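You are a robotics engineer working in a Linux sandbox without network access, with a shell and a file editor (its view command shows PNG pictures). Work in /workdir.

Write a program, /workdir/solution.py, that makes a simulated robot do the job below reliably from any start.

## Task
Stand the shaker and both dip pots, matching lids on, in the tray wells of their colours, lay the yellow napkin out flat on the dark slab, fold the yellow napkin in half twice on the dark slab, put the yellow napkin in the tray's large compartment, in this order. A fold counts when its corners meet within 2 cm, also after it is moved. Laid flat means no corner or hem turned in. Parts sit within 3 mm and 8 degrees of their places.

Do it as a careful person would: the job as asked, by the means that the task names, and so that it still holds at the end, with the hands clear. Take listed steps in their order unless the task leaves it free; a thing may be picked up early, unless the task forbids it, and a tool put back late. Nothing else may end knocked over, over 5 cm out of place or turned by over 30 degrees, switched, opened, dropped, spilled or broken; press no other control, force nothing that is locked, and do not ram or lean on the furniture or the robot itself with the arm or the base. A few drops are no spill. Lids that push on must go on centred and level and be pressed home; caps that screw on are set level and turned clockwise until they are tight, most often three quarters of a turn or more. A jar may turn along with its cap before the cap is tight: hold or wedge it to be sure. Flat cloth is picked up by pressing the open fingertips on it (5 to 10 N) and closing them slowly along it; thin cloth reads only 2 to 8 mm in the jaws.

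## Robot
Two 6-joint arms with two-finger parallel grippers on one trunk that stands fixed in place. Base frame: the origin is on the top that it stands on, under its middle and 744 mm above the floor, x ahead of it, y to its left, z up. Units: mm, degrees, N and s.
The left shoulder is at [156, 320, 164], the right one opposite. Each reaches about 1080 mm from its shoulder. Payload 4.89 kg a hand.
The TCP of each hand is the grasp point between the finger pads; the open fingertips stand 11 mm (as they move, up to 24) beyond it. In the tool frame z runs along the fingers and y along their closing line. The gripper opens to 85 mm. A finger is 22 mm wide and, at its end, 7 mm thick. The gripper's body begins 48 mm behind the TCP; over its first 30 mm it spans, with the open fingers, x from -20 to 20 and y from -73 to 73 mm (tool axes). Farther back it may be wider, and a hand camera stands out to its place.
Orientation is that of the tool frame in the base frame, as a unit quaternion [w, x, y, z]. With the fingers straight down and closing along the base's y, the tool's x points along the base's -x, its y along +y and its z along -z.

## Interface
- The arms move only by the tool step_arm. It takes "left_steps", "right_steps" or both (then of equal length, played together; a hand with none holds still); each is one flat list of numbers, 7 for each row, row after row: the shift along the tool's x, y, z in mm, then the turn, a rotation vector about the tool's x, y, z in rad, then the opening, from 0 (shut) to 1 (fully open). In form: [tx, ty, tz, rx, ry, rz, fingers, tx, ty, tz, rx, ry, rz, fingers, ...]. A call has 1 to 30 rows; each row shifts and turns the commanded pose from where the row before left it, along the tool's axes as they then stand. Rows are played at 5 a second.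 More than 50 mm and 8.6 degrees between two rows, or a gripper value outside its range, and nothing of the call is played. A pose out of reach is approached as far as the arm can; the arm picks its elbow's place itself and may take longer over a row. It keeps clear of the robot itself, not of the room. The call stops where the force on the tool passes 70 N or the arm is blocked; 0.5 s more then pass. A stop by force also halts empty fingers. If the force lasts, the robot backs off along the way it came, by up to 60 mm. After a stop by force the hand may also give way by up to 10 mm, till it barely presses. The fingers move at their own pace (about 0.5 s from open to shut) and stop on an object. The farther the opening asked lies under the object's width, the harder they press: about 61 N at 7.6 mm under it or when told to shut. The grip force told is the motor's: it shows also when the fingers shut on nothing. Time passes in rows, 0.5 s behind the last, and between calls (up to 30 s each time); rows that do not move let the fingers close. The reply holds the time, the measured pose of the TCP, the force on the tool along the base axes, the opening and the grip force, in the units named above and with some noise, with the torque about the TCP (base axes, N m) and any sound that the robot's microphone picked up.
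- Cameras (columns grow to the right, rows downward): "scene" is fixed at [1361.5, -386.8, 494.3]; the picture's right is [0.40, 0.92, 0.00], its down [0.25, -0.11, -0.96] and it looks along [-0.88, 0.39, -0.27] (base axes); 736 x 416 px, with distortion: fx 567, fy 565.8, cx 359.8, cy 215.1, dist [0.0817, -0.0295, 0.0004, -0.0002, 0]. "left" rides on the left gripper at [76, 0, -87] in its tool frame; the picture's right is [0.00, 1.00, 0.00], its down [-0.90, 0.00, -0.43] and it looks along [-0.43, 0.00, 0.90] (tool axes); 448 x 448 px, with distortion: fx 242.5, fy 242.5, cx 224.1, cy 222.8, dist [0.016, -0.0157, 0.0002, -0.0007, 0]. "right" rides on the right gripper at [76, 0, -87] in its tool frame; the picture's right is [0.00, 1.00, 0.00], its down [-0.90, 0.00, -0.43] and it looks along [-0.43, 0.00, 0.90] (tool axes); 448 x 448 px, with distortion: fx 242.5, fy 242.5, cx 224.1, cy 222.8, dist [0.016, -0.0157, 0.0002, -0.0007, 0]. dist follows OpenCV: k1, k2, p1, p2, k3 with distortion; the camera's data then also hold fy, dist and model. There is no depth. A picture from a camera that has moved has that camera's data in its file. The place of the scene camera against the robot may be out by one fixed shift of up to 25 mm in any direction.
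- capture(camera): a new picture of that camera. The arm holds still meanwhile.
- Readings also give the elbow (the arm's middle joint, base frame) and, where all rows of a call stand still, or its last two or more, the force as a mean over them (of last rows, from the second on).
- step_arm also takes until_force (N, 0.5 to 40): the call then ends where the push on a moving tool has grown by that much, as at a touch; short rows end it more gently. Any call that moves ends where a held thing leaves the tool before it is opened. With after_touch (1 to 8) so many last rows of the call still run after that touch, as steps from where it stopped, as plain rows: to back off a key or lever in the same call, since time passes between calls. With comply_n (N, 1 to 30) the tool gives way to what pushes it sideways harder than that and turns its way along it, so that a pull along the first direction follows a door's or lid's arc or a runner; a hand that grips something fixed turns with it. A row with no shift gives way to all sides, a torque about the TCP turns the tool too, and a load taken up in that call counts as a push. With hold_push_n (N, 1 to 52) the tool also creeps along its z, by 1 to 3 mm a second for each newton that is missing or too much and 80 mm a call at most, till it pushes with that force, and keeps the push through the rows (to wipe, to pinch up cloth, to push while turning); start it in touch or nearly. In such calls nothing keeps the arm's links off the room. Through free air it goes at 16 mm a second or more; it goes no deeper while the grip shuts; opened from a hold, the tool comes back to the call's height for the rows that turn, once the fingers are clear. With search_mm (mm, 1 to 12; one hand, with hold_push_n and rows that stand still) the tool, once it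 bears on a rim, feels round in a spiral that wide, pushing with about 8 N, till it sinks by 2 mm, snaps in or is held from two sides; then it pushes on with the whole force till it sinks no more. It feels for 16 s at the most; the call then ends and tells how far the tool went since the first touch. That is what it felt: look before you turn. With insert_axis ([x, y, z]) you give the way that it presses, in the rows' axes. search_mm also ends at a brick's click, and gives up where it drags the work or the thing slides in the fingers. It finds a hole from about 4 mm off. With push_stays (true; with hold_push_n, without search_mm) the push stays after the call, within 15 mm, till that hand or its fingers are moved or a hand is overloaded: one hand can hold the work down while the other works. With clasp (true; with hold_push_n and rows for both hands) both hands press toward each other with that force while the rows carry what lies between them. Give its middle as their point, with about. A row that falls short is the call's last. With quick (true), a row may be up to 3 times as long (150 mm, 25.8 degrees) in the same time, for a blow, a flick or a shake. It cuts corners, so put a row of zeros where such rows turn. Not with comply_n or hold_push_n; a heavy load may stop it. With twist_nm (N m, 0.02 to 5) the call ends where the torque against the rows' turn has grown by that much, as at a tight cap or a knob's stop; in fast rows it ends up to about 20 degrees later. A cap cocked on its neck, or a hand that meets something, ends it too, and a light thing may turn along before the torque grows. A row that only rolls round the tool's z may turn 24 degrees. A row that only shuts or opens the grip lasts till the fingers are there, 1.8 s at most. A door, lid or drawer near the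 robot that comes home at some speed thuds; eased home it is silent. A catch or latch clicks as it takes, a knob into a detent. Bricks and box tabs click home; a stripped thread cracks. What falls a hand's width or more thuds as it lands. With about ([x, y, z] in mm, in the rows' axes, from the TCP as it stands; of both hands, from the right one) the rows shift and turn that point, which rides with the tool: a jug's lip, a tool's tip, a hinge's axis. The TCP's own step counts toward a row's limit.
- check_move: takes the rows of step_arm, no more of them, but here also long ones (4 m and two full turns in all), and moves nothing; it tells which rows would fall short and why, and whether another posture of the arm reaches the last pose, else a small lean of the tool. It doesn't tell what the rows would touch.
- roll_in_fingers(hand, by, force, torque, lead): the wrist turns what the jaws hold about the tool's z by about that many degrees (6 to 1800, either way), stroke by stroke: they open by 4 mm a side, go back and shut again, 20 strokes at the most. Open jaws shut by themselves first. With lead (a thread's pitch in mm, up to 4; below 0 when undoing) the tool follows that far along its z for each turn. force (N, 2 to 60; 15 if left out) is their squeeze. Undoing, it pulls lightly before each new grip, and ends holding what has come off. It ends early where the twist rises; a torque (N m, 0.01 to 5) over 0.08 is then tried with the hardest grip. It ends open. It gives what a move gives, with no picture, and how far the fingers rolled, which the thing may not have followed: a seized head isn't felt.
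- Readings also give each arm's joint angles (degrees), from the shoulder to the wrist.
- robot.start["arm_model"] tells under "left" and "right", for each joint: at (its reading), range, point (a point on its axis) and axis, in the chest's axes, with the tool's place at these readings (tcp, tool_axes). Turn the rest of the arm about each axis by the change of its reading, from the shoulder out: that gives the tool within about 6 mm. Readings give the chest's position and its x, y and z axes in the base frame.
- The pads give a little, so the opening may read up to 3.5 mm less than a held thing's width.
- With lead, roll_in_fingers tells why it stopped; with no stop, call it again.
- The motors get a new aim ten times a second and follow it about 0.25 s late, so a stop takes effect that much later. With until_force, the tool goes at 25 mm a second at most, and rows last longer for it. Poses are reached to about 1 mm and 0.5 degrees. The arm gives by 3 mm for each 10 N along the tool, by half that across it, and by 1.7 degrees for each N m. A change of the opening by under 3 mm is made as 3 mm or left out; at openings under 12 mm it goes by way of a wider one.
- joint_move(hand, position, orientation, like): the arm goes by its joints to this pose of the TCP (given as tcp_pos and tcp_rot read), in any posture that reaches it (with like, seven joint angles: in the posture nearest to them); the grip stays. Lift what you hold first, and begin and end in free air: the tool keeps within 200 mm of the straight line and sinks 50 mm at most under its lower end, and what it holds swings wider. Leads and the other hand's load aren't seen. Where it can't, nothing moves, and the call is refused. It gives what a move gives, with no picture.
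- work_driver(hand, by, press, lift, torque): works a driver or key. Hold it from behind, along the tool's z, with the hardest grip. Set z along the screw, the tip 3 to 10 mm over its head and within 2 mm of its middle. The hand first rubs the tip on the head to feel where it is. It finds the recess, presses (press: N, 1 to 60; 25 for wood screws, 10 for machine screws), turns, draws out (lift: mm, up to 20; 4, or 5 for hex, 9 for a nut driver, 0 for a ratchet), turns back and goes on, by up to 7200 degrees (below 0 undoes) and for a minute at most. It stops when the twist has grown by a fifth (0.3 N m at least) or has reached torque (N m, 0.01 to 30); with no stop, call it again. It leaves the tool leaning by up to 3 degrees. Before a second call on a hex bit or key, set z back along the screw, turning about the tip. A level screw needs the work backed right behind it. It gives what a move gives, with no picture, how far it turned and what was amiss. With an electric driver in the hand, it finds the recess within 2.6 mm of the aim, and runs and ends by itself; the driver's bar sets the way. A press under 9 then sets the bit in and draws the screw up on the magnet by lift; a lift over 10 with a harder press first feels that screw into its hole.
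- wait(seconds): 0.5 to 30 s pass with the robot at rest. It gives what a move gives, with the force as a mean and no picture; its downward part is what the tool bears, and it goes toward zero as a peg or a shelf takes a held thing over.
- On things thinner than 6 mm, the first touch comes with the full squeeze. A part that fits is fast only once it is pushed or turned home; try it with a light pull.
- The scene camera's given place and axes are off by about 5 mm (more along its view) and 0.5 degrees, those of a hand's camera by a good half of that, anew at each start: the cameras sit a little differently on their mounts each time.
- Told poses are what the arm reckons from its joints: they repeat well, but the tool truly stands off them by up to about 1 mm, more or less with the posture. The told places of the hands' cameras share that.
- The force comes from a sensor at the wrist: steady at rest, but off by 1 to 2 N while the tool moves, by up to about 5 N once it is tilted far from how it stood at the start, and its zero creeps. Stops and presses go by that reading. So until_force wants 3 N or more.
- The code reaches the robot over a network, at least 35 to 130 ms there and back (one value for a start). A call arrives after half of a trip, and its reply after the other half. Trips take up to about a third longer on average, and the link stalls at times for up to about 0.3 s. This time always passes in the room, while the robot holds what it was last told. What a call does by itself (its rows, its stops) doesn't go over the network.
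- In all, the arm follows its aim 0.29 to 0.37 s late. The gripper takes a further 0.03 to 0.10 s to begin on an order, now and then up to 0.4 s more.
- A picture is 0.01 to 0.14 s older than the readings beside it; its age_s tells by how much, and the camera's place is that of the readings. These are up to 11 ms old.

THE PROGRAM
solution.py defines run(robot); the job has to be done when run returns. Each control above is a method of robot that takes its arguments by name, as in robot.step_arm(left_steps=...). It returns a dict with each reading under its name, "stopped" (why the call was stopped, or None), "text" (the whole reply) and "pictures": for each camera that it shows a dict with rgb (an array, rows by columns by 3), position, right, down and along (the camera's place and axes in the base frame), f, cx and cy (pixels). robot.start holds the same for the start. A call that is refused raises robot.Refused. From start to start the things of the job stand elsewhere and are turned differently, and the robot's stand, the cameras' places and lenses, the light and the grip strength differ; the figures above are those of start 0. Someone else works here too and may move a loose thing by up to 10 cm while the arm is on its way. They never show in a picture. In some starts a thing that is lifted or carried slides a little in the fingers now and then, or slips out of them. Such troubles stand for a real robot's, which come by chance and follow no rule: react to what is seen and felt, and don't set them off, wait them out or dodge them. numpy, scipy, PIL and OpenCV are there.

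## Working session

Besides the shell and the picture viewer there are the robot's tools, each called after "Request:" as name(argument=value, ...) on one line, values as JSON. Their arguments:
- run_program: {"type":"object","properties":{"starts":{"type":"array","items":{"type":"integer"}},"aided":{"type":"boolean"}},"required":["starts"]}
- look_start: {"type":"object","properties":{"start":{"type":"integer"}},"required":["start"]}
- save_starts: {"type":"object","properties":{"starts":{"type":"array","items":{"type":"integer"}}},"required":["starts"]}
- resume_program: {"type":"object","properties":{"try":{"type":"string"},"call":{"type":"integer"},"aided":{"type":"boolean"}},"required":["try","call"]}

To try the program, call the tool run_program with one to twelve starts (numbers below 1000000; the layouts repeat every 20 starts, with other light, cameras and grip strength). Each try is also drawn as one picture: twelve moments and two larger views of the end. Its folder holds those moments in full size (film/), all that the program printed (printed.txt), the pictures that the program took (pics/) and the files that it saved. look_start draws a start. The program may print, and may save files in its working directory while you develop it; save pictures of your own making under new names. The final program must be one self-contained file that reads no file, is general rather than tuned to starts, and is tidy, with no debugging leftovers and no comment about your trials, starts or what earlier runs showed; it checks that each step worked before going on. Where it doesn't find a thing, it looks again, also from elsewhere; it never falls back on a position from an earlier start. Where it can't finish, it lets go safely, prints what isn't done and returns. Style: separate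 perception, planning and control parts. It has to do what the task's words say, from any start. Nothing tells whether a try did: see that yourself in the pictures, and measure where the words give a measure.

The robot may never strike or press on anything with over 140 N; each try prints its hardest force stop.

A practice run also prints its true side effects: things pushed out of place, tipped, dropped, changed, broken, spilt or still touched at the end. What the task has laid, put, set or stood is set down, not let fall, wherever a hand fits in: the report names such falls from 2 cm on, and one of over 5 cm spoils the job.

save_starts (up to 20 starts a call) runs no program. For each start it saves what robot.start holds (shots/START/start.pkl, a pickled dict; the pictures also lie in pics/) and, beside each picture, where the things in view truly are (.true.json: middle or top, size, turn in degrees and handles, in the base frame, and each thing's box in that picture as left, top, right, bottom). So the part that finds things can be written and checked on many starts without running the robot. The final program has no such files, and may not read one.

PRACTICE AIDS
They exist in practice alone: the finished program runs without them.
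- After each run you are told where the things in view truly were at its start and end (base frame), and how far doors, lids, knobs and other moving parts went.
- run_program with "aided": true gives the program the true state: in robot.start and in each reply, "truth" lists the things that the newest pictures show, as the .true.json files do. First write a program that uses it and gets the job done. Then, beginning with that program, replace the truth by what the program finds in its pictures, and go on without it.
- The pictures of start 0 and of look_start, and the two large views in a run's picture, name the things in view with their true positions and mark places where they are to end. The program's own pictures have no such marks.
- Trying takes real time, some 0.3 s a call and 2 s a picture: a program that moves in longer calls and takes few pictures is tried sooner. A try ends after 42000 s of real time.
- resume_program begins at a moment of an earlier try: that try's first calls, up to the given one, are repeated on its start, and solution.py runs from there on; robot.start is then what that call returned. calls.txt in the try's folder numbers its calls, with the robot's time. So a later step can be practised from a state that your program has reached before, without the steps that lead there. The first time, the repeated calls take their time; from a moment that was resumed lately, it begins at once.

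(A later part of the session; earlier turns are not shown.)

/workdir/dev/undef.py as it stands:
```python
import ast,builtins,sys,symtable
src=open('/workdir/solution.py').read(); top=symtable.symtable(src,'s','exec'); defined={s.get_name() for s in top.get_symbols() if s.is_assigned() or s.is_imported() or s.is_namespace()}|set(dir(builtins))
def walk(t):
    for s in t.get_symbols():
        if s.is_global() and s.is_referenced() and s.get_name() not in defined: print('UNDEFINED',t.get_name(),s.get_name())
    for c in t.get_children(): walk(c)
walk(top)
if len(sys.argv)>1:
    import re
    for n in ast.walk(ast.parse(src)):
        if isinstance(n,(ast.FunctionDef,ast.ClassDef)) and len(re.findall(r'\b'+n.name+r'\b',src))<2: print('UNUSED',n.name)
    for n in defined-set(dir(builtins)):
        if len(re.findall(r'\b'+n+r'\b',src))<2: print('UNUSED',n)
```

```bash
cd /workdir && cat src/30_kin.py src/40_plan.py
```

```text
# ======================================================================================
# Planning: the arms
# ======================================================================================

SHOULDER = np.array([60.0, -420.0, 164.0])  # of the right arm; the left arm is its mirror image
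MIRROR = {"right": np.array([1.0, 1.0, 1.0]), "left": np.array([1.0, -1.0, 1.0])}
UPPER_ARM, FOREARM, WRIST_DROP, WRIST_SIDE, ARM_SIDE, HAND_LENGTH = 425.0, 392.0, 100.0, 127.0, 134.0, 242.0
JOINT_RANGE = np.array([[-170, 170], [-95, 112], [2, 164], [-66, 273], [-170, 170], [-175, 175]], float)
CAMERA_MOUNT = np.array([76.0, 0.0, -87.0])
TRUNK = capsules([((0, 0, 0), (0, 0, 40), 50), ((-80, 0, 95), (55, 0, 95), 27), ((-80, 0, 102), (-80, 0, 102), 32),
                  ((-5, 0, 100), (-170, 0, 800), 18)])
STAND, MOVING, ARM, WRIST, HAND, FINGERS = np.s_[:3], np.s_[2:], np.s_[:8], np.s_[5:8], np.s_[8:], np.s_[12:]


def arm_joints(hand, pose):
    """Joint angles for poses of the TCP (elbow up); NaN where out of reach."""
    mirror = MIRROR[hand]
    x_tool, z_tool = pose.rot[..., 0] * mirror, pose.rot[..., 2] * mirror
    wrist = pose.pos * mirror - HAND_LENGTH * z_tool - SHOULDER
    with np.errstate(invalid="ignore", divide="ignore"):
        q1 = np.arctan2(wrist[..., 1], wrist[..., 0]) - np.arcsin(ARM_SIDE / np.hypot(wrist[..., 0], wrist[..., 1]))
        out = np.stack([np.cos(q1), np.sin(q1), 0 * q1], -1)
        side = np.cross(UP, out)
        drop = unit(np.cross(z_tool, side))
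        fore_end = wrist - WRIST_DROP * drop
        r, z = dot(fore_end, out), fore_end[..., 2]
        q3 = np.arccos((r * r + z * z - UPPER_ARM ** 2 - FOREARM ** 2) / (2 * UPPER_ARM * FOREARM))
    q2 = np.arctan2(r, z) - np.arctan2(FOREARM * np.sin(q3), UPPER_ARM + FOREARM * np.cos(q3))
    q4 = q2 + q3 + np.pi - (np.arctan2(dot(drop, out), drop[..., 2]) + np.pi / 2) % (2 * np.pi)
    q5 = np.arccos(np.clip(dot(z_tool, side), -1, 1))
    q6 = np.arctan2(dot(x_tool, np.cross(drop, z_tool)), -dot(x_tool, drop))
    return np.degrees(np.stack([wrap(q1, 2 * np.pi), q2, q3, q4, q5, q6], -1))


def arm_shape(hand, joints, opening=FULL_OPENING):
    """The TCP's pose and the arm's links, from its base to the fingers, for sets of joint angles."""
    q1, q2, q3, q4, q5, q6 = np.moveaxis(np.radians(joints), -1, 0)[..., None]
    out = np.concatenate([np.cos(q1), np.sin(q1), 0 * q1], -1)
    side = np.cross(UP, out)
    upper, fore, drop = (np.sin(a) * out + np.cos(a) * UP for a in (q2, q2 + q3, q2 + q3 + np.pi / 2 - q4))
    z_tool = np.cos(q5) * side + np.sin(q5) * np.cross(side, drop)
    x_tool = np.sin(q6) * np.cross(drop, z_tool) - np.cos(q6) * drop
    y_tool = np.cross(z_tool, x_tool)
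    shoulder = SHOULDER + 0 * out
    elbow = shoulder + UPPER_ARM * upper
    fore_end = elbow + FOREARM * fore + (ARM_SIDE - WRIST_SIDE) * side
    wrist = fore_end + WRIST_DROP * drop + WRIST_SIDE * side
    tcp = wrist + HAND_LENGTH * z_tool
    knuckle, tip = (28 + 0.28 * opening) * y_tool, (opening / 2 + 2) * y_tool
    camera, box = tcp + 76 * x_tool - 95 * z_tool, tcp - 55 * x_tool - 95 * z_tool
    tips = tcp + (tip_reach(opening) - 11) * z_tool
    links = capsules([
        (shoulder - 164 * UP, shoulder + 10 * UP, 72),
        (shoulder + 38 * side, shoulder + 158 * side, 60),
        (shoulder + 138 * side, shoulder + 138 * side + 400 * upper, 50),
        (elbow + 27 * side, elbow + 147 * side, 55),
        (elbow + 7 * side, fore_end, 38),
        (fore_end - 20 * side, fore_end + 120 * side, 40),
        (wrist - 110 * drop, wrist + 10 * drop, 40),
        (wrist - 20 * z_tool, tcp - 142 * z_tool, 40),
        (tcp - 142 * z_tool, tcp - 110 * z_tool, 38),
        (camera, camera, 28),
        (box, box, 25),
        (tcp - 55 * z_tool - knuckle, tcp - 55 * z_tool + knuckle, 22),
        (tips + tip, tcp - 35 * z_tool + tip + 12 * y_tool, 12),
        (tips - tip, tcp - 35 * z_tool - tip - 12 * y_tool, 12)])
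    mirror = MIRROR[hand]
    x_tool, z_tool = x_tool * mirror, z_tool * mirror
    pose = Pose(tcp * mirror, np.stack([x_tool, np.cross(z_tool, x_tool), z_tool], -1))
    return pose, Capsules(links.starts * mirror, links.ends * mirror, links.radii)


def own_room(joints, links):
    """How much room (mm) postures leave to the arm itself, the trunk, the joints' ends and singular postures."""
    lift, bend, pitch = np.moveaxis(np.radians(joints[..., 1:4]), -1, 0)
    wrist_reach = UPPER_ARM * np.sin(lift) + FOREARM * np.sin(lift + bend) + WRIST_DROP * np.cos(lift + bend - pitch)
    return np.min([gap(part(links, WRIST), part(links, STAND)) - 30, stand_room(links, links),
                   gap(part(links, np.s_[2:12]), TRUNK) - 14, gap(part(links, FINGERS), TRUNK) - 6,
                   4 * np.minimum(joints - JOINT_RANGE[:, 0], JOINT_RANGE[:, 1] - joints).min(-1) - 12,
                   4 * (joints[..., 2] - 16), 4 * (65 - abs(joints[..., 4] - 90)), wrist_reach - 90], axis=0)


def stand_room(links, stand_links):
    """A hand's room to an arm's stand, round which the robot keeps a wide berth."""
    return (gap(part(links, HAND), part(stand_links, STAND)) - 24) / 2


def mutual_room(links, other_links):
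    """How much room the two arms leave to each other."""
    return np.min([gap(part(links, ARM), other_links) - 15, gap(links, part(other_links, ARM)) - 15,
                   stand_room(links, other_links), gap(part(links, HAND), part(other_links, HAND)) - 4], axis=0)


TRAVEL_HEIGHT = 125.0
GRIP_TILTS = (0, 15, 30, 45, 55)
GRIP_MARGIN = 24.0


def grip_line(thing, rot, level):
    """The poses by which a hand comes down on a thing: to look at it, over it, just clear of it and holding it."""
    shape, along = thing.shape, rot[:, 2]
    pad = thing.foot + (shape.tips + 11 * abs(rot[2, 0]) - 10 * along[2]) * UP
    hold = pad - (tip_reach(shape.width) - 10) * along
    near = hold + 26 * UP
    sight = rot @ unit([max(rot[2, 0] / along[2], -0.22), 0, 1])
    lens_on_foot = thing.foot - rot @ CAMERA_MOUNT
    look = lens_on_foot - sight * max(255 + shape.tips, (lens_on_foot[2] - level - TRAVEL_HEIGHT - 35) / sight[2])
    return [Pose(place, rot) for place in (look, near + 55 * unit(UP - along), near, hold)]


class Planner:
    """Chooses postures and paths that keep clear of the robot, the table, the wall and the things."""

    SIGHT = unit([-0.3, 0.0, 1.0])  # a line of sight in the tool's axes that passes well clear of the fingers

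    def __init__(self, site):
        self.site = site
        self.random = np.random.default_rng(0)
        self.unreached = {hand: [] for hand in HANDS}

    def room(self, hand, joints, opening=FULL_OPENING, other=None, travelling=False, things=None):
        """Room (mm) of postures to everything known, and to the other arm if its joint angles are given."""
        links = arm_shape(hand, np.nan_to_num(joints), opening)[1]
        moving = part(links, MOVING)
        lows = np.minimum(moving.starts[..., 2], moving.ends[..., 2]) - moving.radii - self.site.level
        rooms = [own_room(joints, links),
                 lows[..., 1:].min(-1) - TRAVEL_HEIGHT if travelling else 2 * (lows[..., :-2].min(-1) - 22)]
        if self.site.wall is not None:
            normal, distance = self.site.wall
            rooms.append(distance - 15 - (np.maximum(moving.starts @ normal, moving.ends @ normal) + moving.radii).max(-1))
        if other is not None:
            rooms.append(mutual_room(links, arm_shape(OTHER[hand], np.nan_to_num(other), opening)[1]))
        if things is not None:
            rooms.append(2 * gap(moving, things))
        rooms += [np.where(self.effort(joints, posture) < 14, -1, np.inf) for posture in self.unreached[hand] if not travelling]
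        return np.nan_to_num(np.min(np.broadcast_arrays(*rooms), axis=0), nan=-999.0)

    @staticmethod
    def effort(start, goal):
        return np.linalg.norm((goal - start) * [1, 1, 1, 0.6, 0.6, 0.4], axis=-1)

    def route(self, hand, start, goal, other):
        """Postures that lead from start to goal, straight or by way of others; None if there is no way."""
        least = min(self.room(hand, np.array([start, goal]), other=other, travelling=True).min() - 2, 5)

        def clear(a, b):
            steps = np.linspace(a, b, int(abs(b - a).max() / 2.5) + 2)
            return self.room(hand, steps, other=other, travelling=True).min() >= least

        if clear(start, goal):
            return [start, goal]
        spread = self.random.uniform(0.3, 1.5, (600, 1)) * [25, 20, 30, 20, 10, 50]
        ways = start + self.random.uniform(0, 1, (600, 6)) * (goal - start) + self.random.normal(0, spread)
        places = arm_shape(hand, ways)[0].pos
        ways = ways[(self.room(hand, ways, other=other, travelling=True) > 10)
                    & (places[:, 0] > 0) & (abs(places[:, 1]) < 780) & (places[:, 2] < 650)]
        ways = ways[np.argsort(self.effort(start, ways) + self.effort(ways, goal))][:120]
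        firsts, lasts = [], []
        for way in ways:
            first, last = clear(start, way), clear(way, goal)
            if first and last:
                return [start, way, goal]
            firsts += [way] * int(first)
            lasts += [way] * int(last)
        return next(([start, a, b, goal] for a, b in itertools.product(firsts[:15], lasts[:15]) if clear(a, b)), None)

    def rests(self, hand, roll=0.0):
        """Raised postures in which an arm can wait."""
        rests = np.array([[swing, lift, bend, lift + bend, 90, roll] for swing in range(-90, 21, 15)
                          for lift, bend in ((-15, 100), (0, 80), (15, 50))], float)
        return rests[self.room(hand, rests, travelling=True) > 5]

    def room_from_resting(self, hand, work):
        """The room that the other arm can leave to each row of postures by waiting in the right place."""
        links = arm_shape(hand, np.nan_to_num(work))[1]
        return np.max([mutual_room(links, arm_shape(OTHER[hand], rest)[1]).min(-1) for rest in self.rests(OTHER[hand])], axis=0)

    def best_rest(self, hand, joints, work):
        """Where an arm waits while the other takes the postures `work`."""
        rests = np.vstack([joints, self.rests(hand, joints[5])])
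        rooms = mutual_room(arm_shape(OTHER[hand], work)[1], arm_shape(hand, rests[:, None])[1])
        worth = np.minimum(rooms, 60).mean(-1) + 4 * np.minimum(rooms.min(-1), 30)
        return rests[np.argmax(worth - 0.1 * self.effort(joints, rests))]

    def view_pose(self, hand, target, distance, joints, yaws, tilt):
        """The handiest pose from which a hand's camera sees a place, with no part of its arm or the trunk between."""
        rots = np.array([tool_rot(yaw, tilt) for yaw in yaws])
        lenses = target - distance * rots @ self.SIGHT
        poses = Pose(lenses - rots @ CAMERA_MOUNT, rots)
        postures = arm_joints(hand, poses)
        sight = capsules([(lenses, target + 0 * lenses, 25)])
        arm = part(arm_shape(hand, np.nan_to_num(postures))[1], ARM)
        rooms = np.min([self.room(hand, postures), self.room(hand, postures, travelling=True),
                        self.room_from_resting(hand, postures[:, None]), gap(sight, arm), gap(sight, TRUNK)], axis=0)
        if rooms.max() < 3:
            return None
        worth = np.minimum(rooms, 25) - 0.15 * self.effort(joints, np.nan_to_num(postures))
        best = np.argmax(np.where(rooms < 3, -np.inf, worth))
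        return Pose(poses.pos[best], rots[best])

    def best_grip(self, hand, thing, tilt, joints):
        """The best way to hold a thing where it stands with a given tilt: its worth, orientation and posture."""
        lines = [grip_line(thing, tool_rot(yaw, tilt), self.site.level) for yaw in range(0, 360, 10)]
        postures = arm_joints(hand, stack([stack(line) for line in lines]))
        others = self.site.obstacles(apart_from=thing)
        rooms = self.room(hand, postures, thing.shape.width + GRIP_MARGIN, things=others).min(-1)
        usable = rooms > 1
        if usable.any():
            rooms[usable] = np.minimum(rooms[usable], self.room_from_resting(hand, postures[usable]))
        worth = np.where(rooms > 1, np.minimum(rooms, 24) - 0.3 * tilt - 0.03 * self.effort(joints, postures[:, 0]), -np.inf)
        best = worth.argmax()
        return worth[best], lines[best][0].rot, postures[best, 0]

    def transfer(self, thing, foot, joints):
        """The hand, of those in `joints`, and its two orientations that best bring a thing to a place; None if none can."""
        best, most = None, -np.inf
        for tilt, hand in itertools.product(GRIP_TILTS, joints):
            if most > 2 * (24 - 0.3 * tilt):
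                break
            taking, take_rot, posture = self.best_grip(hand, thing, tilt, joints[hand])
            if np.isfinite(taking):
                putting, put_rot, _ = self.best_grip(hand, thing._replace(foot=foot), tilt, posture)
                if taking + putting > most:
                    best, most = (hand, take_rot, put_rot), taking + putting
        return best
```

```bash
cd /workdir && cat src/50_control.py src/55_eyes.py
```

```text
# ======================================================================================
# Control
# ======================================================================================

class Arms:
    """Turns poses in the base frame into the robot's relative steps, and keeps its latest readings."""

    MAX_ROWS = 30
    FELL_SHORT = "fell short"

    def __init__(self, robot, planner):
        self.robot = robot
        self.planner = planner
        self.readings = robot.start
        self.aim = {hand: self.pose(hand) for hand in HANDS}
        self.opening = {hand: 0.0 if self.readings[hand + "_grip_force"] > 5 else min(self.width(hand), FULL_OPENING)
                        for hand in HANDS}

    def pose(self, hand):
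        w, x, y, z = self.readings[hand + "_tcp_rot"]
        return Pose(np.array(self.readings[hand + "_tcp_pos"], float), Rotation.from_quat([x, y, z, w]).as_matrix())

    def width(self, hand):
        return float(self.readings[hand + "_width"])

    def force(self, hand):
        return np.array(self.readings[hand + "_ft_force"], float)

    def joints(self, hand):
        reckoned = arm_joints(hand, self.aim[hand])
        return np.delete(self.readings[hand + "_joint angles"], 2) if np.isnan(reckoned).any() else reckoned

    def wait(self, seconds=0.5):
        self.readings = self.robot.wait(seconds=seconds)

    def picture(self, camera):
        return self.robot.capture(camera=camera)["pictures"][camera]

    def _rows(self, hand, path):
        rows, last = [], self.aim[hand]
        for pose, opening in path:
            rows += [*(last.rot.T @ (pose.pos - last.pos)), *Rotation.from_matrix(last.rot.T @ pose.rot).as_rotvec(),
                     np.clip(opening / FULL_OPENING, 0, 1)]
            last = pose
        return [float(value) for value in rows]

    def can_follow(self, hand, path):
        """Asks the robot whether straight moves along a path of (pose, opening) are in reach."""
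        return "fall short" not in self.robot.check_move(**{hand + "_steps": self._rows(hand, path)})["text"]

    def _rebase(self, hands, trust):
        for hand in hands:
            self.aim[hand] = between(self.aim[hand], self.pose(hand), trust)

    def _astray(self, hand):
        pose, aim = self.pose(hand), self.aim[hand]
        slack = 0.5 * np.linalg.norm(self.force(hand))
        return np.linalg.norm(pose.pos - aim.pos) > 7 + slack or angle_between(pose.rot, aim.rot) > 3 + slack / 2

    def play(self, paths, **options):
        """Plays one (pose, opening) a row for each hand. Returns why it stopped early, or None."""
        for start in range(0, len(next(iter(paths.values()))), self.MAX_ROWS):
            parts = {hand: path[start:start + self.MAX_ROWS] for hand, path in paths.items()}
            steps = {hand + "_steps": self._rows(hand, part) for hand, part in parts.items()}
            self.readings = self.robot.step_arm(**steps, **options)
            stopped = self.readings["stopped"]
            for hand, part in parts.items():
                self.aim[hand], self.opening[hand] = part[-1]
            if not stopped and not options and any(map(self._astray, parts)):
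                self.wait()
                stopped = self.FELL_SHORT if any(map(self._astray, parts)) else None
            if stopped or options:
                self._rebase(parts, 1.0)
            if stopped:
                return stopped
        return None

    def glide(self, *stations, step=45.0, **options):
        """Straight moves through stations, each {hand: pose} or {hand: (pose, opening)}, at `step` mm a row."""
        now = {hand: (self.aim[hand], self.opening[hand]) for station in stations for hand in station}
        paths = {hand: [] for hand in now}
        for station in stations:
            goal = {**now, **{hand: (to, now[hand][1]) if isinstance(to, Pose) else to for hand, to in station.items()}}
            rows = int(np.ceil(max(max(np.linalg.norm(goal[hand][0].pos - now[hand][0].pos) / step,
                                       angle_between(goal[hand][0].rot, now[hand][0].rot) / 8.0, 1) for hand in now)))
            for hand in now:
                paths[hand] += [(between(now[hand][0], goal[hand][0], k / rows), goal[hand][1])
                                for k in range(1, rows + 1)]
            now = goal
        return self.play(paths, **options)

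    def move(self, *stations, step=45.0):
        """A glide through free air, where a stop is trouble."""
        stopped = self.glide(*stations, step=step)
        if stopped:
            raise (NoWay if stopped == self.FELL_SHORT else Trouble)("a move " + stopped)
        self._rebase(stations[-1], 0.5)

    def grip(self, openings):
        return self.play({hand: [(self.aim[hand], opening)] * 2 for hand, opening in openings.items()})

    def touch(self, hand, depth, force=3.0, step=3.0):
        """Goes straight down till the tool meets something. Returns whether it did."""
        return bool(self.glide({hand: shifted(self.aim[hand], -depth * UP)}, step=step, until_force=force))

    def bearing_point(self, hand, height):
        """Presses down lightly and backs off; the change in the load tells where, at a height, the tool bears."""
        start, loads = self.aim[hand], []
        for rise in (-1.5, 2.5):
            self.play({hand: [(shifted(start, rise * UP), self.opening[hand])] * 4})
            loads.append(np.append(self.force(hand), self.readings[hand + "_wrist_torque"]))
        force, torque = np.split(loads[0] - loads[1], 2)
        lever = (height - start.pos[2]) * force[:2] + left_of(torque)
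        return at_height(start.pos[:2] + lever / max(force[2], 1.0), height)

    def rise(self, *hands):
        """Lifts hands straight up to the height for travel."""
        top = self.planner.site.level + TRAVEL_HEIGHT + 30
        low = {hand: shifted(self.aim[hand], (top - self.aim[hand].pos[2]) * UP)
               for hand in hands if self.aim[hand].pos[2] < top - 20}
        if low:
            self.glide(low)

    def let_go(self):
        """Sets down whatever the hands still hold, opens them and lifts them clear."""
        for hand in HANDS:
            if self.width(hand) > max(self.opening[hand] + 3, 8):
                self.touch(hand, self.aim[hand].pos[2] - self.planner.site.level - 20, force=5, step=5)
        self.grip({hand: min(self.width(hand) + 20, FULL_OPENING) for hand in HANDS})
        self.rise(*HANDS)
        self.grip({hand: FULL_OPENING for hand in HANDS})

    def _swing(self, hand, goal):
        """Takes an arm to a posture by a clear way. Returns whether there was one."""
        if abs(goal - self.joints(hand)).max() < 0.05:
            return True
        route = self.planner.route(hand, self.joints(hand), goal, self.joints(OTHER[hand]))
        if route is None:
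            return False
        fine = np.vstack([np.linspace(a, b, int(abs(b - a).max() * 3) + 2) for a, b in zip(route, route[1:])])
        poses, path = [Pose(*pose) for pose in zip(*arm_shape(hand, fine)[0])], [self.aim[hand]]
        for pose, following in zip(poses, poses[1:]):
            if np.linalg.norm(following.pos - path[-1].pos) > 47 or angle_between(following.rot, path[-1].rot) > 7.9:
                path.append(pose)
        try:
            self.move(*[{hand: pose} for pose in path[1:] + poses[-1:] * 3], step=49)
        except NoWay:
            return False
        return True

    def make_way(self, hand, poses):
        """Moves the other arm out of the way of poses that this hand is to take."""
        other = OTHER[hand]
        work = arm_joints(hand, stack(poses))
        work = np.vstack([np.linspace(self.joints(hand), work[0], 6), work])
        self.rise(*HANDS)
        self._swing(other, self.planner.best_rest(other, self.joints(other), work))

    def travel(self, hand, pose, then=(), opening=FULL_OPENING):
        """Takes a hand to a raised pose, and makes sure that there is room for the poses that come then."""
        self.make_way(hand, [pose, *then])
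        if not self._swing(hand, arm_joints(hand, pose)):
            self._give_up(hand, pose)
        if then and not self.can_follow(hand, [(later, opening) for later in then]):
            self._give_up(hand, then[-1])

    def _give_up(self, hand, pose):
        self.planner.unreached[hand].append(arm_joints(hand, pose))
        raise NoWay("no clear way for the %s arm" % hand)


class Eyes:
    """Takes the hand cameras to where they are needed, and keeps the site up to date with what they show."""

    CALIBRATION_VIEWS = ((-90, 400, 17), (0, 430, 40), (90, 400, 17), (180, 330, 5))  # yaw, distance, tilt
    THINGS = (("red", "pot"), ("green", "pot"), ("red", "lid"), ("green", "lid"), ("grey", "shaker"))

    def __init__(self, arms):
        self.arms, self.planner, self.site = arms, arms.planner, arms.planner.site
        self.mounts = {hand: np.zeros(6) for hand in HANDS}
        self.whites = {hand: 1.0 for hand in HANDS}
        self.overviews = []

    def view(self, hand):
        own, other = (arm_shape(side, self.arms.joints(side))[1] for side in (hand, OTHER[hand]))
        return View(self.arms.picture(hand), self.mounts[hand], self.whites[hand], joined(part(own, ARM), other, TRUNK))

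    def aim_at(self, target, distance, hands=None, yaws=range(0, 360, 20), tilts=(17, 32, 2)):
        """Brings a camera to look at a place, from above if it can. Returns its hand, or None."""
        hands = hands or (HANDS if target[1] > 150 else HANDS[::-1])
        for tilt, hand, _ in itertools.product(tilts, hands, range(2)):
            pose = self.planner.view_pose(hand, np.asarray(target, float), distance, self.arms.joints(hand), yaws, tilt)
            if pose is not None:
                try:
                    self.arms.travel(hand, pose)
                    return hand
                except NoWay:
                    continue
        return None

    def look(self, target, distance, **how):
        """A view of a place, in a list that is empty if no camera gets there."""
        hand = self.aim_at(target, distance, **how)
        return [self.view(hand)] if hand else []

    def _assume_wall(self, normal):
        """Till the table's end has been seen, the room is taken to end where the left arm does."""
        links = arm_shape("left", self.arms.joints("left"))[1]
        self.site.wall = normal, (np.maximum(links.starts @ normal, links.ends @ normal) + links.radii).max() + 18

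    def find_bearings(self):
        """Finds the slab, and by its edges the table's height and how the cameras truly sit."""
        self._assume_wall(np.array([0.0, 1.0, 0.0]))
        slab = first(find_slab(view) for side in (-40, 140, -200) for view in self.look((320, side, 0), 520))
        if slab is None:
            raise Trouble("the dark slab isn't to be seen")
        self._assume_wall(slab.axes()[:, 1])
        pictures = [(hand, self.arms.picture(hand)) for hand in HANDS[::-1] for yaw, distance, tilt in self.CALIBRATION_VIEWS
                    if self.aim_at(slab.centre, distance, [hand], MIRROR[hand][1] * (yaw + np.arange(-40, 41, 20)), (tilt, 17))]
        self.site.slab, self.mounts = calibrate(pictures, slab)
        self.site.level = self.site.slab.centre[2]
        for hand in HANDS:
            views = [View(picture, self.mounts[hand]) for side, picture in pictures if side == hand]
            self.whites[hand] = table_white(views, self.site.slab) if views else 1.0

    def survey(self):
        """Looks over the whole table, each time from other places, and finds its end."""
        slab, self.overviews = self.site.slab, []
        for ahead, left in ((0, 430), (-200, 130), (20, -130), (-200, -350), (60, -450)):
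            target = slab.centre + slab.axes() @ at_height((ahead, left) + self.planner.random.uniform(-30, 30, 2), 0)
            self.overviews += self.look(target, 500)
        self.site.wall = find_wall(self.overviews, slab) or self.site.wall

    def take_stock(self):
        """Finds the tray and all things anew, and makes sure of each from close by."""
        self.survey()
        site, grid = self.site, self.site.grid()
        pattern = site.tray or tray_from_wells(site.level * UP, at_height((2 * WELL_PITCH, 0), site.level), 90)
        guess = find_tray(self.overviews, grid, pattern, ["well", "pot", "lid"] if site.tray else ["well"])
        tray = guess and first(measure_tray(view, guess) for view in self.look(guess.wells["grey"].foot, 290))
        if tray is None:
            raise Trouble("the tray isn't to be seen")
        site.tray, site.things = tray, {key: in_place(tray, key) for key in site.seated}
        for key in self.THINGS:
            if key not in site.seated:
                guesses = likely_things(self.overviews, grid, site.free_room(grid) < 20, *key, tray.scale)
                guesses = [guess._replace(foot=site.ground(guess.foot)) for guess in guesses] + [in_place(tray, key)]
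                found = first(measure_thing(view, guess) for guess in guesses for view in self.look(guess.circle(), 270))
                if found:
                    site.things[key] = found
```

```bash
cd /workdir && cat src/60_rigid.py dev/harness.py dev/e21.py dev/mk.sh dev/log.sh
```

```text
# ======================================================================================
# The job: shaker, pots and lids
# ======================================================================================

class Setting:
    """Stands the shaker and the pots in their wells and puts the lids on."""

    ORDER = (("grey", "shaker"), ("red", "pot"), ("green", "pot"), ("red", "lid"), ("green", "lid"))
    TRIES, WAYS, NUDGES = 5, 8, 7

    def __init__(self, eyes):
        self.eyes, self.arms, self.planner, self.site = eyes, eyes.arms, eyes.planner, eyes.site

    def run(self):
        """Returns the things that are not in their places."""
        seated, stale = self.site.seated, True
        for key in self.ORDER:
            for _ in range(self.TRIES):
                if key in seated or key[1] == "lid" and (key[0], "pot") not in seated:
                    break
                try:
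                    if stale:
                        self.eyes.take_stock()
                    self.bring(key)
                    seated.append(key)
                    stale = False
                except Trouble as trouble:
                    print("%s %s: %s" % (*key, trouble))
                    self.arms.let_go()
                    stale = True
        return [key for key in self.ORDER if key not in seated]

    def bring(self, key):
        """Takes a thing to its place by the first way that the arms can go."""
        if key not in self.site.things:
            raise Trouble("it isn't to be seen")
        holder = holder_of(self.site.tray, key)
        for _ in range(self.WAYS):
            thing = self.site.things[key]
            plan = self.plan(thing, holder.seat())
            try:
                if plan is None:
                    self.pass_over(thing, holder.seat())
                elif self.carry(thing, holder.seat(), *plan, holder):
                    return
            except NoWay:
                continue
        raise Trouble("it doesn't come home")

    def plan(self, thing, foot):
        return self.planner.transfer(thing, foot, {hand: self.arms.joints(hand) for hand in HANDS})

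    def pass_over(self, thing, goal):
        """Stands a thing on a bare part of the slab, where it can be gripped anew."""
        for view in self.eyes.look(self.site.slab.centre, 480):
            for spot in bare_spots(view, self.site):
                plan = self.plan(thing, spot)
                if plan and self.plan(thing._replace(foot=spot), goal):
                    return self.carry(thing, spot, *plan)
        raise Trouble("no arm reaches both it and its place")

    def carry(self, thing, foot, hand, take_rot, put_rot, holder=None):
        """Takes a thing to a place, or into its holder there. Returns whether it is seen and felt to sit right."""
        thing = self.take(hand, thing, take_rot)
        try:
            self.hover(hand, thing._replace(foot=foot), put_rot)
            if holder:
                foot = self.measure(hand, holder).seat()
        except Trouble:
            if self.holds(hand, thing):
                self.hover(hand, thing, take_rot)
                self.put(hand, thing, take_rot, nudges=0)
            raise
        thing = thing._replace(foot=foot)
        proud = self.put(hand, thing, put_rot, self.NUDGES if holder else 0)
        self.site.things[thing.key] = self.measure(hand, thing)
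        off = span(self.site.things[thing.key].foot, foot)
        print("put", thing.key, hand, round(np.degrees(np.arcsin(put_rot[2, 0]))), round(proud, 1), round(off, 1))  # DEBUG
        return off < (3.5 if proud < 2.5 else 1.5)

    def hover(self, hand, thing, rot):
        look, *descent = grip_line(thing, rot, self.site.level)
        self.arms.travel(hand, look, descent, thing.shape.width + GRIP_MARGIN)

    def measure(self, hand, thing):
        seen = measure_thing(self.eyes.view(hand), thing)
        if seen is None:
            raise Trouble("the %s %s isn't where it should be" % thing.key)
        return seen

    def holds(self, hand, thing):
        return abs(self.arms.width(hand) - thing.shape.width) < 5.5

    def take(self, hand, thing, rot):
        """Looks at a thing once more, grips it and lifts it. Returns it as it stood."""
        self.hover(hand, thing, rot)
        thing = self.measure(hand, thing)
        look, over, near, hold = grip_line(thing, rot, self.site.level)
        wide = min(thing.shape.width + GRIP_MARGIN, FULL_OPENING)
        self.arms.move({hand: (over, wide)}, {hand: near}, step=30)
        met = self.arms.glide({hand: hold}, step=5, until_force=6)
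        if not met:
            self.arms.grip({hand: thing.shape.width - 10})
        if met or not self.holds(hand, thing):
            self.arms.grip({hand: wide})
            self.arms.move({hand: near}, {hand: over}, {hand: look})
            raise Trouble("the fingers didn't get round it")
        self.arms.move({hand: near}, step=13)
        self.arms.move({hand: over}, {hand: look}, step=35)
        return thing

    def put(self, hand, thing, rot, nudges):
        """Sets the held thing down on its foot's place and lets go. Returns how much too high it came to rest.

        Where it catches on a rim, it is lifted a little and nudged away from the side that bore.
        Where it bears under its middle it stands flat, and has only slid in the fingers.
        """
        arms = self.arms
        look, over, near, hold = grip_line(thing, rot, self.site.level)
        if not self.holds(hand, thing):
            raise Trouble("it slipped out of the fingers")
        arms.move({hand: over}, {hand: near}, step=30)
        for nudges_left in range(nudges, -1, -1):
            arms.touch(hand, arms.aim[hand].pos[2] - hold.pos[2] + 5, step=1.5)
            off = arms.pose(hand).pos - hold.pos
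            if off[2] < 2 or not nudges_left:
                break
            foot = thing.foot + off
            away = foot - arms.bearing_point(hand, foot[2])
            print("nudge", off.round(1), away.round())  # DEBUG
            if np.linalg.norm(away) < 0.35 * thing.shape.girth:
                arms.touch(hand, 8, step=1.5)
                off[2] = 0.0
                break
            arms.glide({hand: shifted(arms.aim[hand], 1.4 * unit(away))})
        arms.grip({hand: thing.shape.width + 16})
        arms.move({hand: shifted(arms.aim[hand], 26 * UP)}, {hand: over}, *[{hand: (look, FULL_OPENING)}] * 3, step=30)
        return off[2]

# ---------------- dev harness ----------------
import os, pickle, time, traceback, builtins
def print(*a):
    with open('log.txt','a') as f: f.write(' '.join(str(x) for x in a)+'\n')
def startno(): return int(os.getcwd().split('start')[-1].split('_')[0]) if 'start' in os.getcwd() else 0
def runno(): return int(os.path.basename(os.getcwd()).split('_')[0])
def things(r):
    t=r.get('truth') or []
    return {x['name']:x for x in (t if isinstance(t,list) else t['things'])}
class Proxy:
    def __init__(s,r):
        s._r=r; s.start=r.start; s.Refused=r.Refused; s.n=0; s.truth=things(r.start); s.npic=0; s.last=r.start
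    def __getattr__(s,name):
        f=getattr(s._r,name)
        def call(**kw):
            r=f(**kw); s.n+=1
            if name=='check_move':
                if 'every row' not in r['text']: print('   check',r['text'][:200])
                return r
            s.truth.update(things(r)); s.fresh=things(r)
            if name=='capture':
                s.npic+=1
                pickle.dump({'pic':r['pictures'][kw['camera']],'truth':things(r),'cam':kw['camera'],'read':{k:v for k,v in s.last.items() if k not in('pictures','truth','text')}},open('cap%03d.pk'%s.npic,'wb'))
                print('  #%d cap%03d %s'%(s.n,s.npic,kw['camera']))
            else:
                s.last=r
                hs=[h for h in HANDS if h+'_steps' in kw] or HANDS
                print('  #%d t%.1f'%(s.n,r['time']),name[:4],*['%s %s F%s w%.1f g%.0f'%(h[0].upper(),r[h+'_tcp_pos'],r[h+'_ft_force'],r[h+'_width'],r[h+'_grip_force']) for h in hs],(r['stopped'] or '')[:110], r.get('sound') or '')
            return r
        return call
def save(n,im): cv2.imwrite(n+'.png',im[...,::-1])
def run(robot):
    t0=time.time()
    try: main(Proxy(robot))
    except Exception:
        print(traceback.format_exc()); builtins.print('EXC',traceback.format_exc()[-300:])
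    print('real',round(time.time()-t0))
def report_rigid(robot):
    T=robot.truth
    if 'bamboo tasting tray' not in T: return
    tr=T['bamboo tasting tray']; sc=tr['size'][1]/322; A=turn(UP,tr['yaw']); z=tr['foot_top_z'][0]
    print('RIGID',*['%.1f/z%d/t%d'%(span(T[n]['centre'],T[n[:-4]]['centre'] if 'lid' in n else tr['centre']+A@[k*74.5,114.4,0]*sc),T[n]['foot_top_z'][0]-z,T[n]['tilt']) for n,k in(('pepper shaker',0),('salsa pot',-1),('guacamole pot',1),('salsa pot lid',-1),('guacamole pot lid',1)) if n in T])
def start_eyes(robot):
    eyes=Eyes(Arms(robot,Planner(Site()))); eyes.find_bearings(); pickle.dump((tuple(eyes.site.slab),eyes.mounts,eyes.whites),open('eyes.pk','wb')); return eyes
def main(robot):
    eyes=start_eyes(robot); S=Setting(eyes); print('left over',S.run())
    eyes.look(eyes.site.tray.wells['grey'].foot,290)
    report_rigid(robot)
    if startno()%20 in(1,2):
        a=eyes.arms; t=eyes.site.things['red','lid']; h,rot,_=S.plan(t,t.foot); S.hover(h,t,rot); t=S.measure(h,t); l=grip_line(t,rot,eyes.site.level)
        a.move({h:(l[1],0)},{h:l[2]}); a.touch(h,26)
        for f in(20,35,52): a.play({h:[(a.aim[h],0)]*8},hold_push_n=f); print('PRESS',a.readings['text'][:60],a.pose(h).pos,a.force(h),'ound' in a.readings['text'])
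        a.glide({h:l[2]},{h:(l[0],85)}); eyes.view(h); report_rigid(robot)
#!/bin/bash
# usage: dev/mk.sh files...   builds solution.py from src (all but 90_run) + harness + files
cd /workdir; cat $(ls src/*.py | grep -v 90_) dev/harness.py "$@" > solution.py; python3 -m py_compile solution.py
python3 dev/undef.py
#!/bin/bash
cd /workdir; for d in runs/$1_*; do echo -n "${d#*start}: "; grep -vE "^  #|^    |^  File|^Traceback|^   check|^real|^left over \[\]" $d/log.txt | sed -E 's/[][(),{}]//g; s/'"'"'//g; s/ +/ /g; s/\. / /g; s/grey shaker/S/; s/red pot/Rp/g; s/green pot/Gp/g; s/red lid/Rl/g; s/green lid/Gl/g; s/put //; s/nudge/n/; s/left/L/; s/right/R/' | tr '\n' '|' | cut -c1-${2:-900}; echo; done
```

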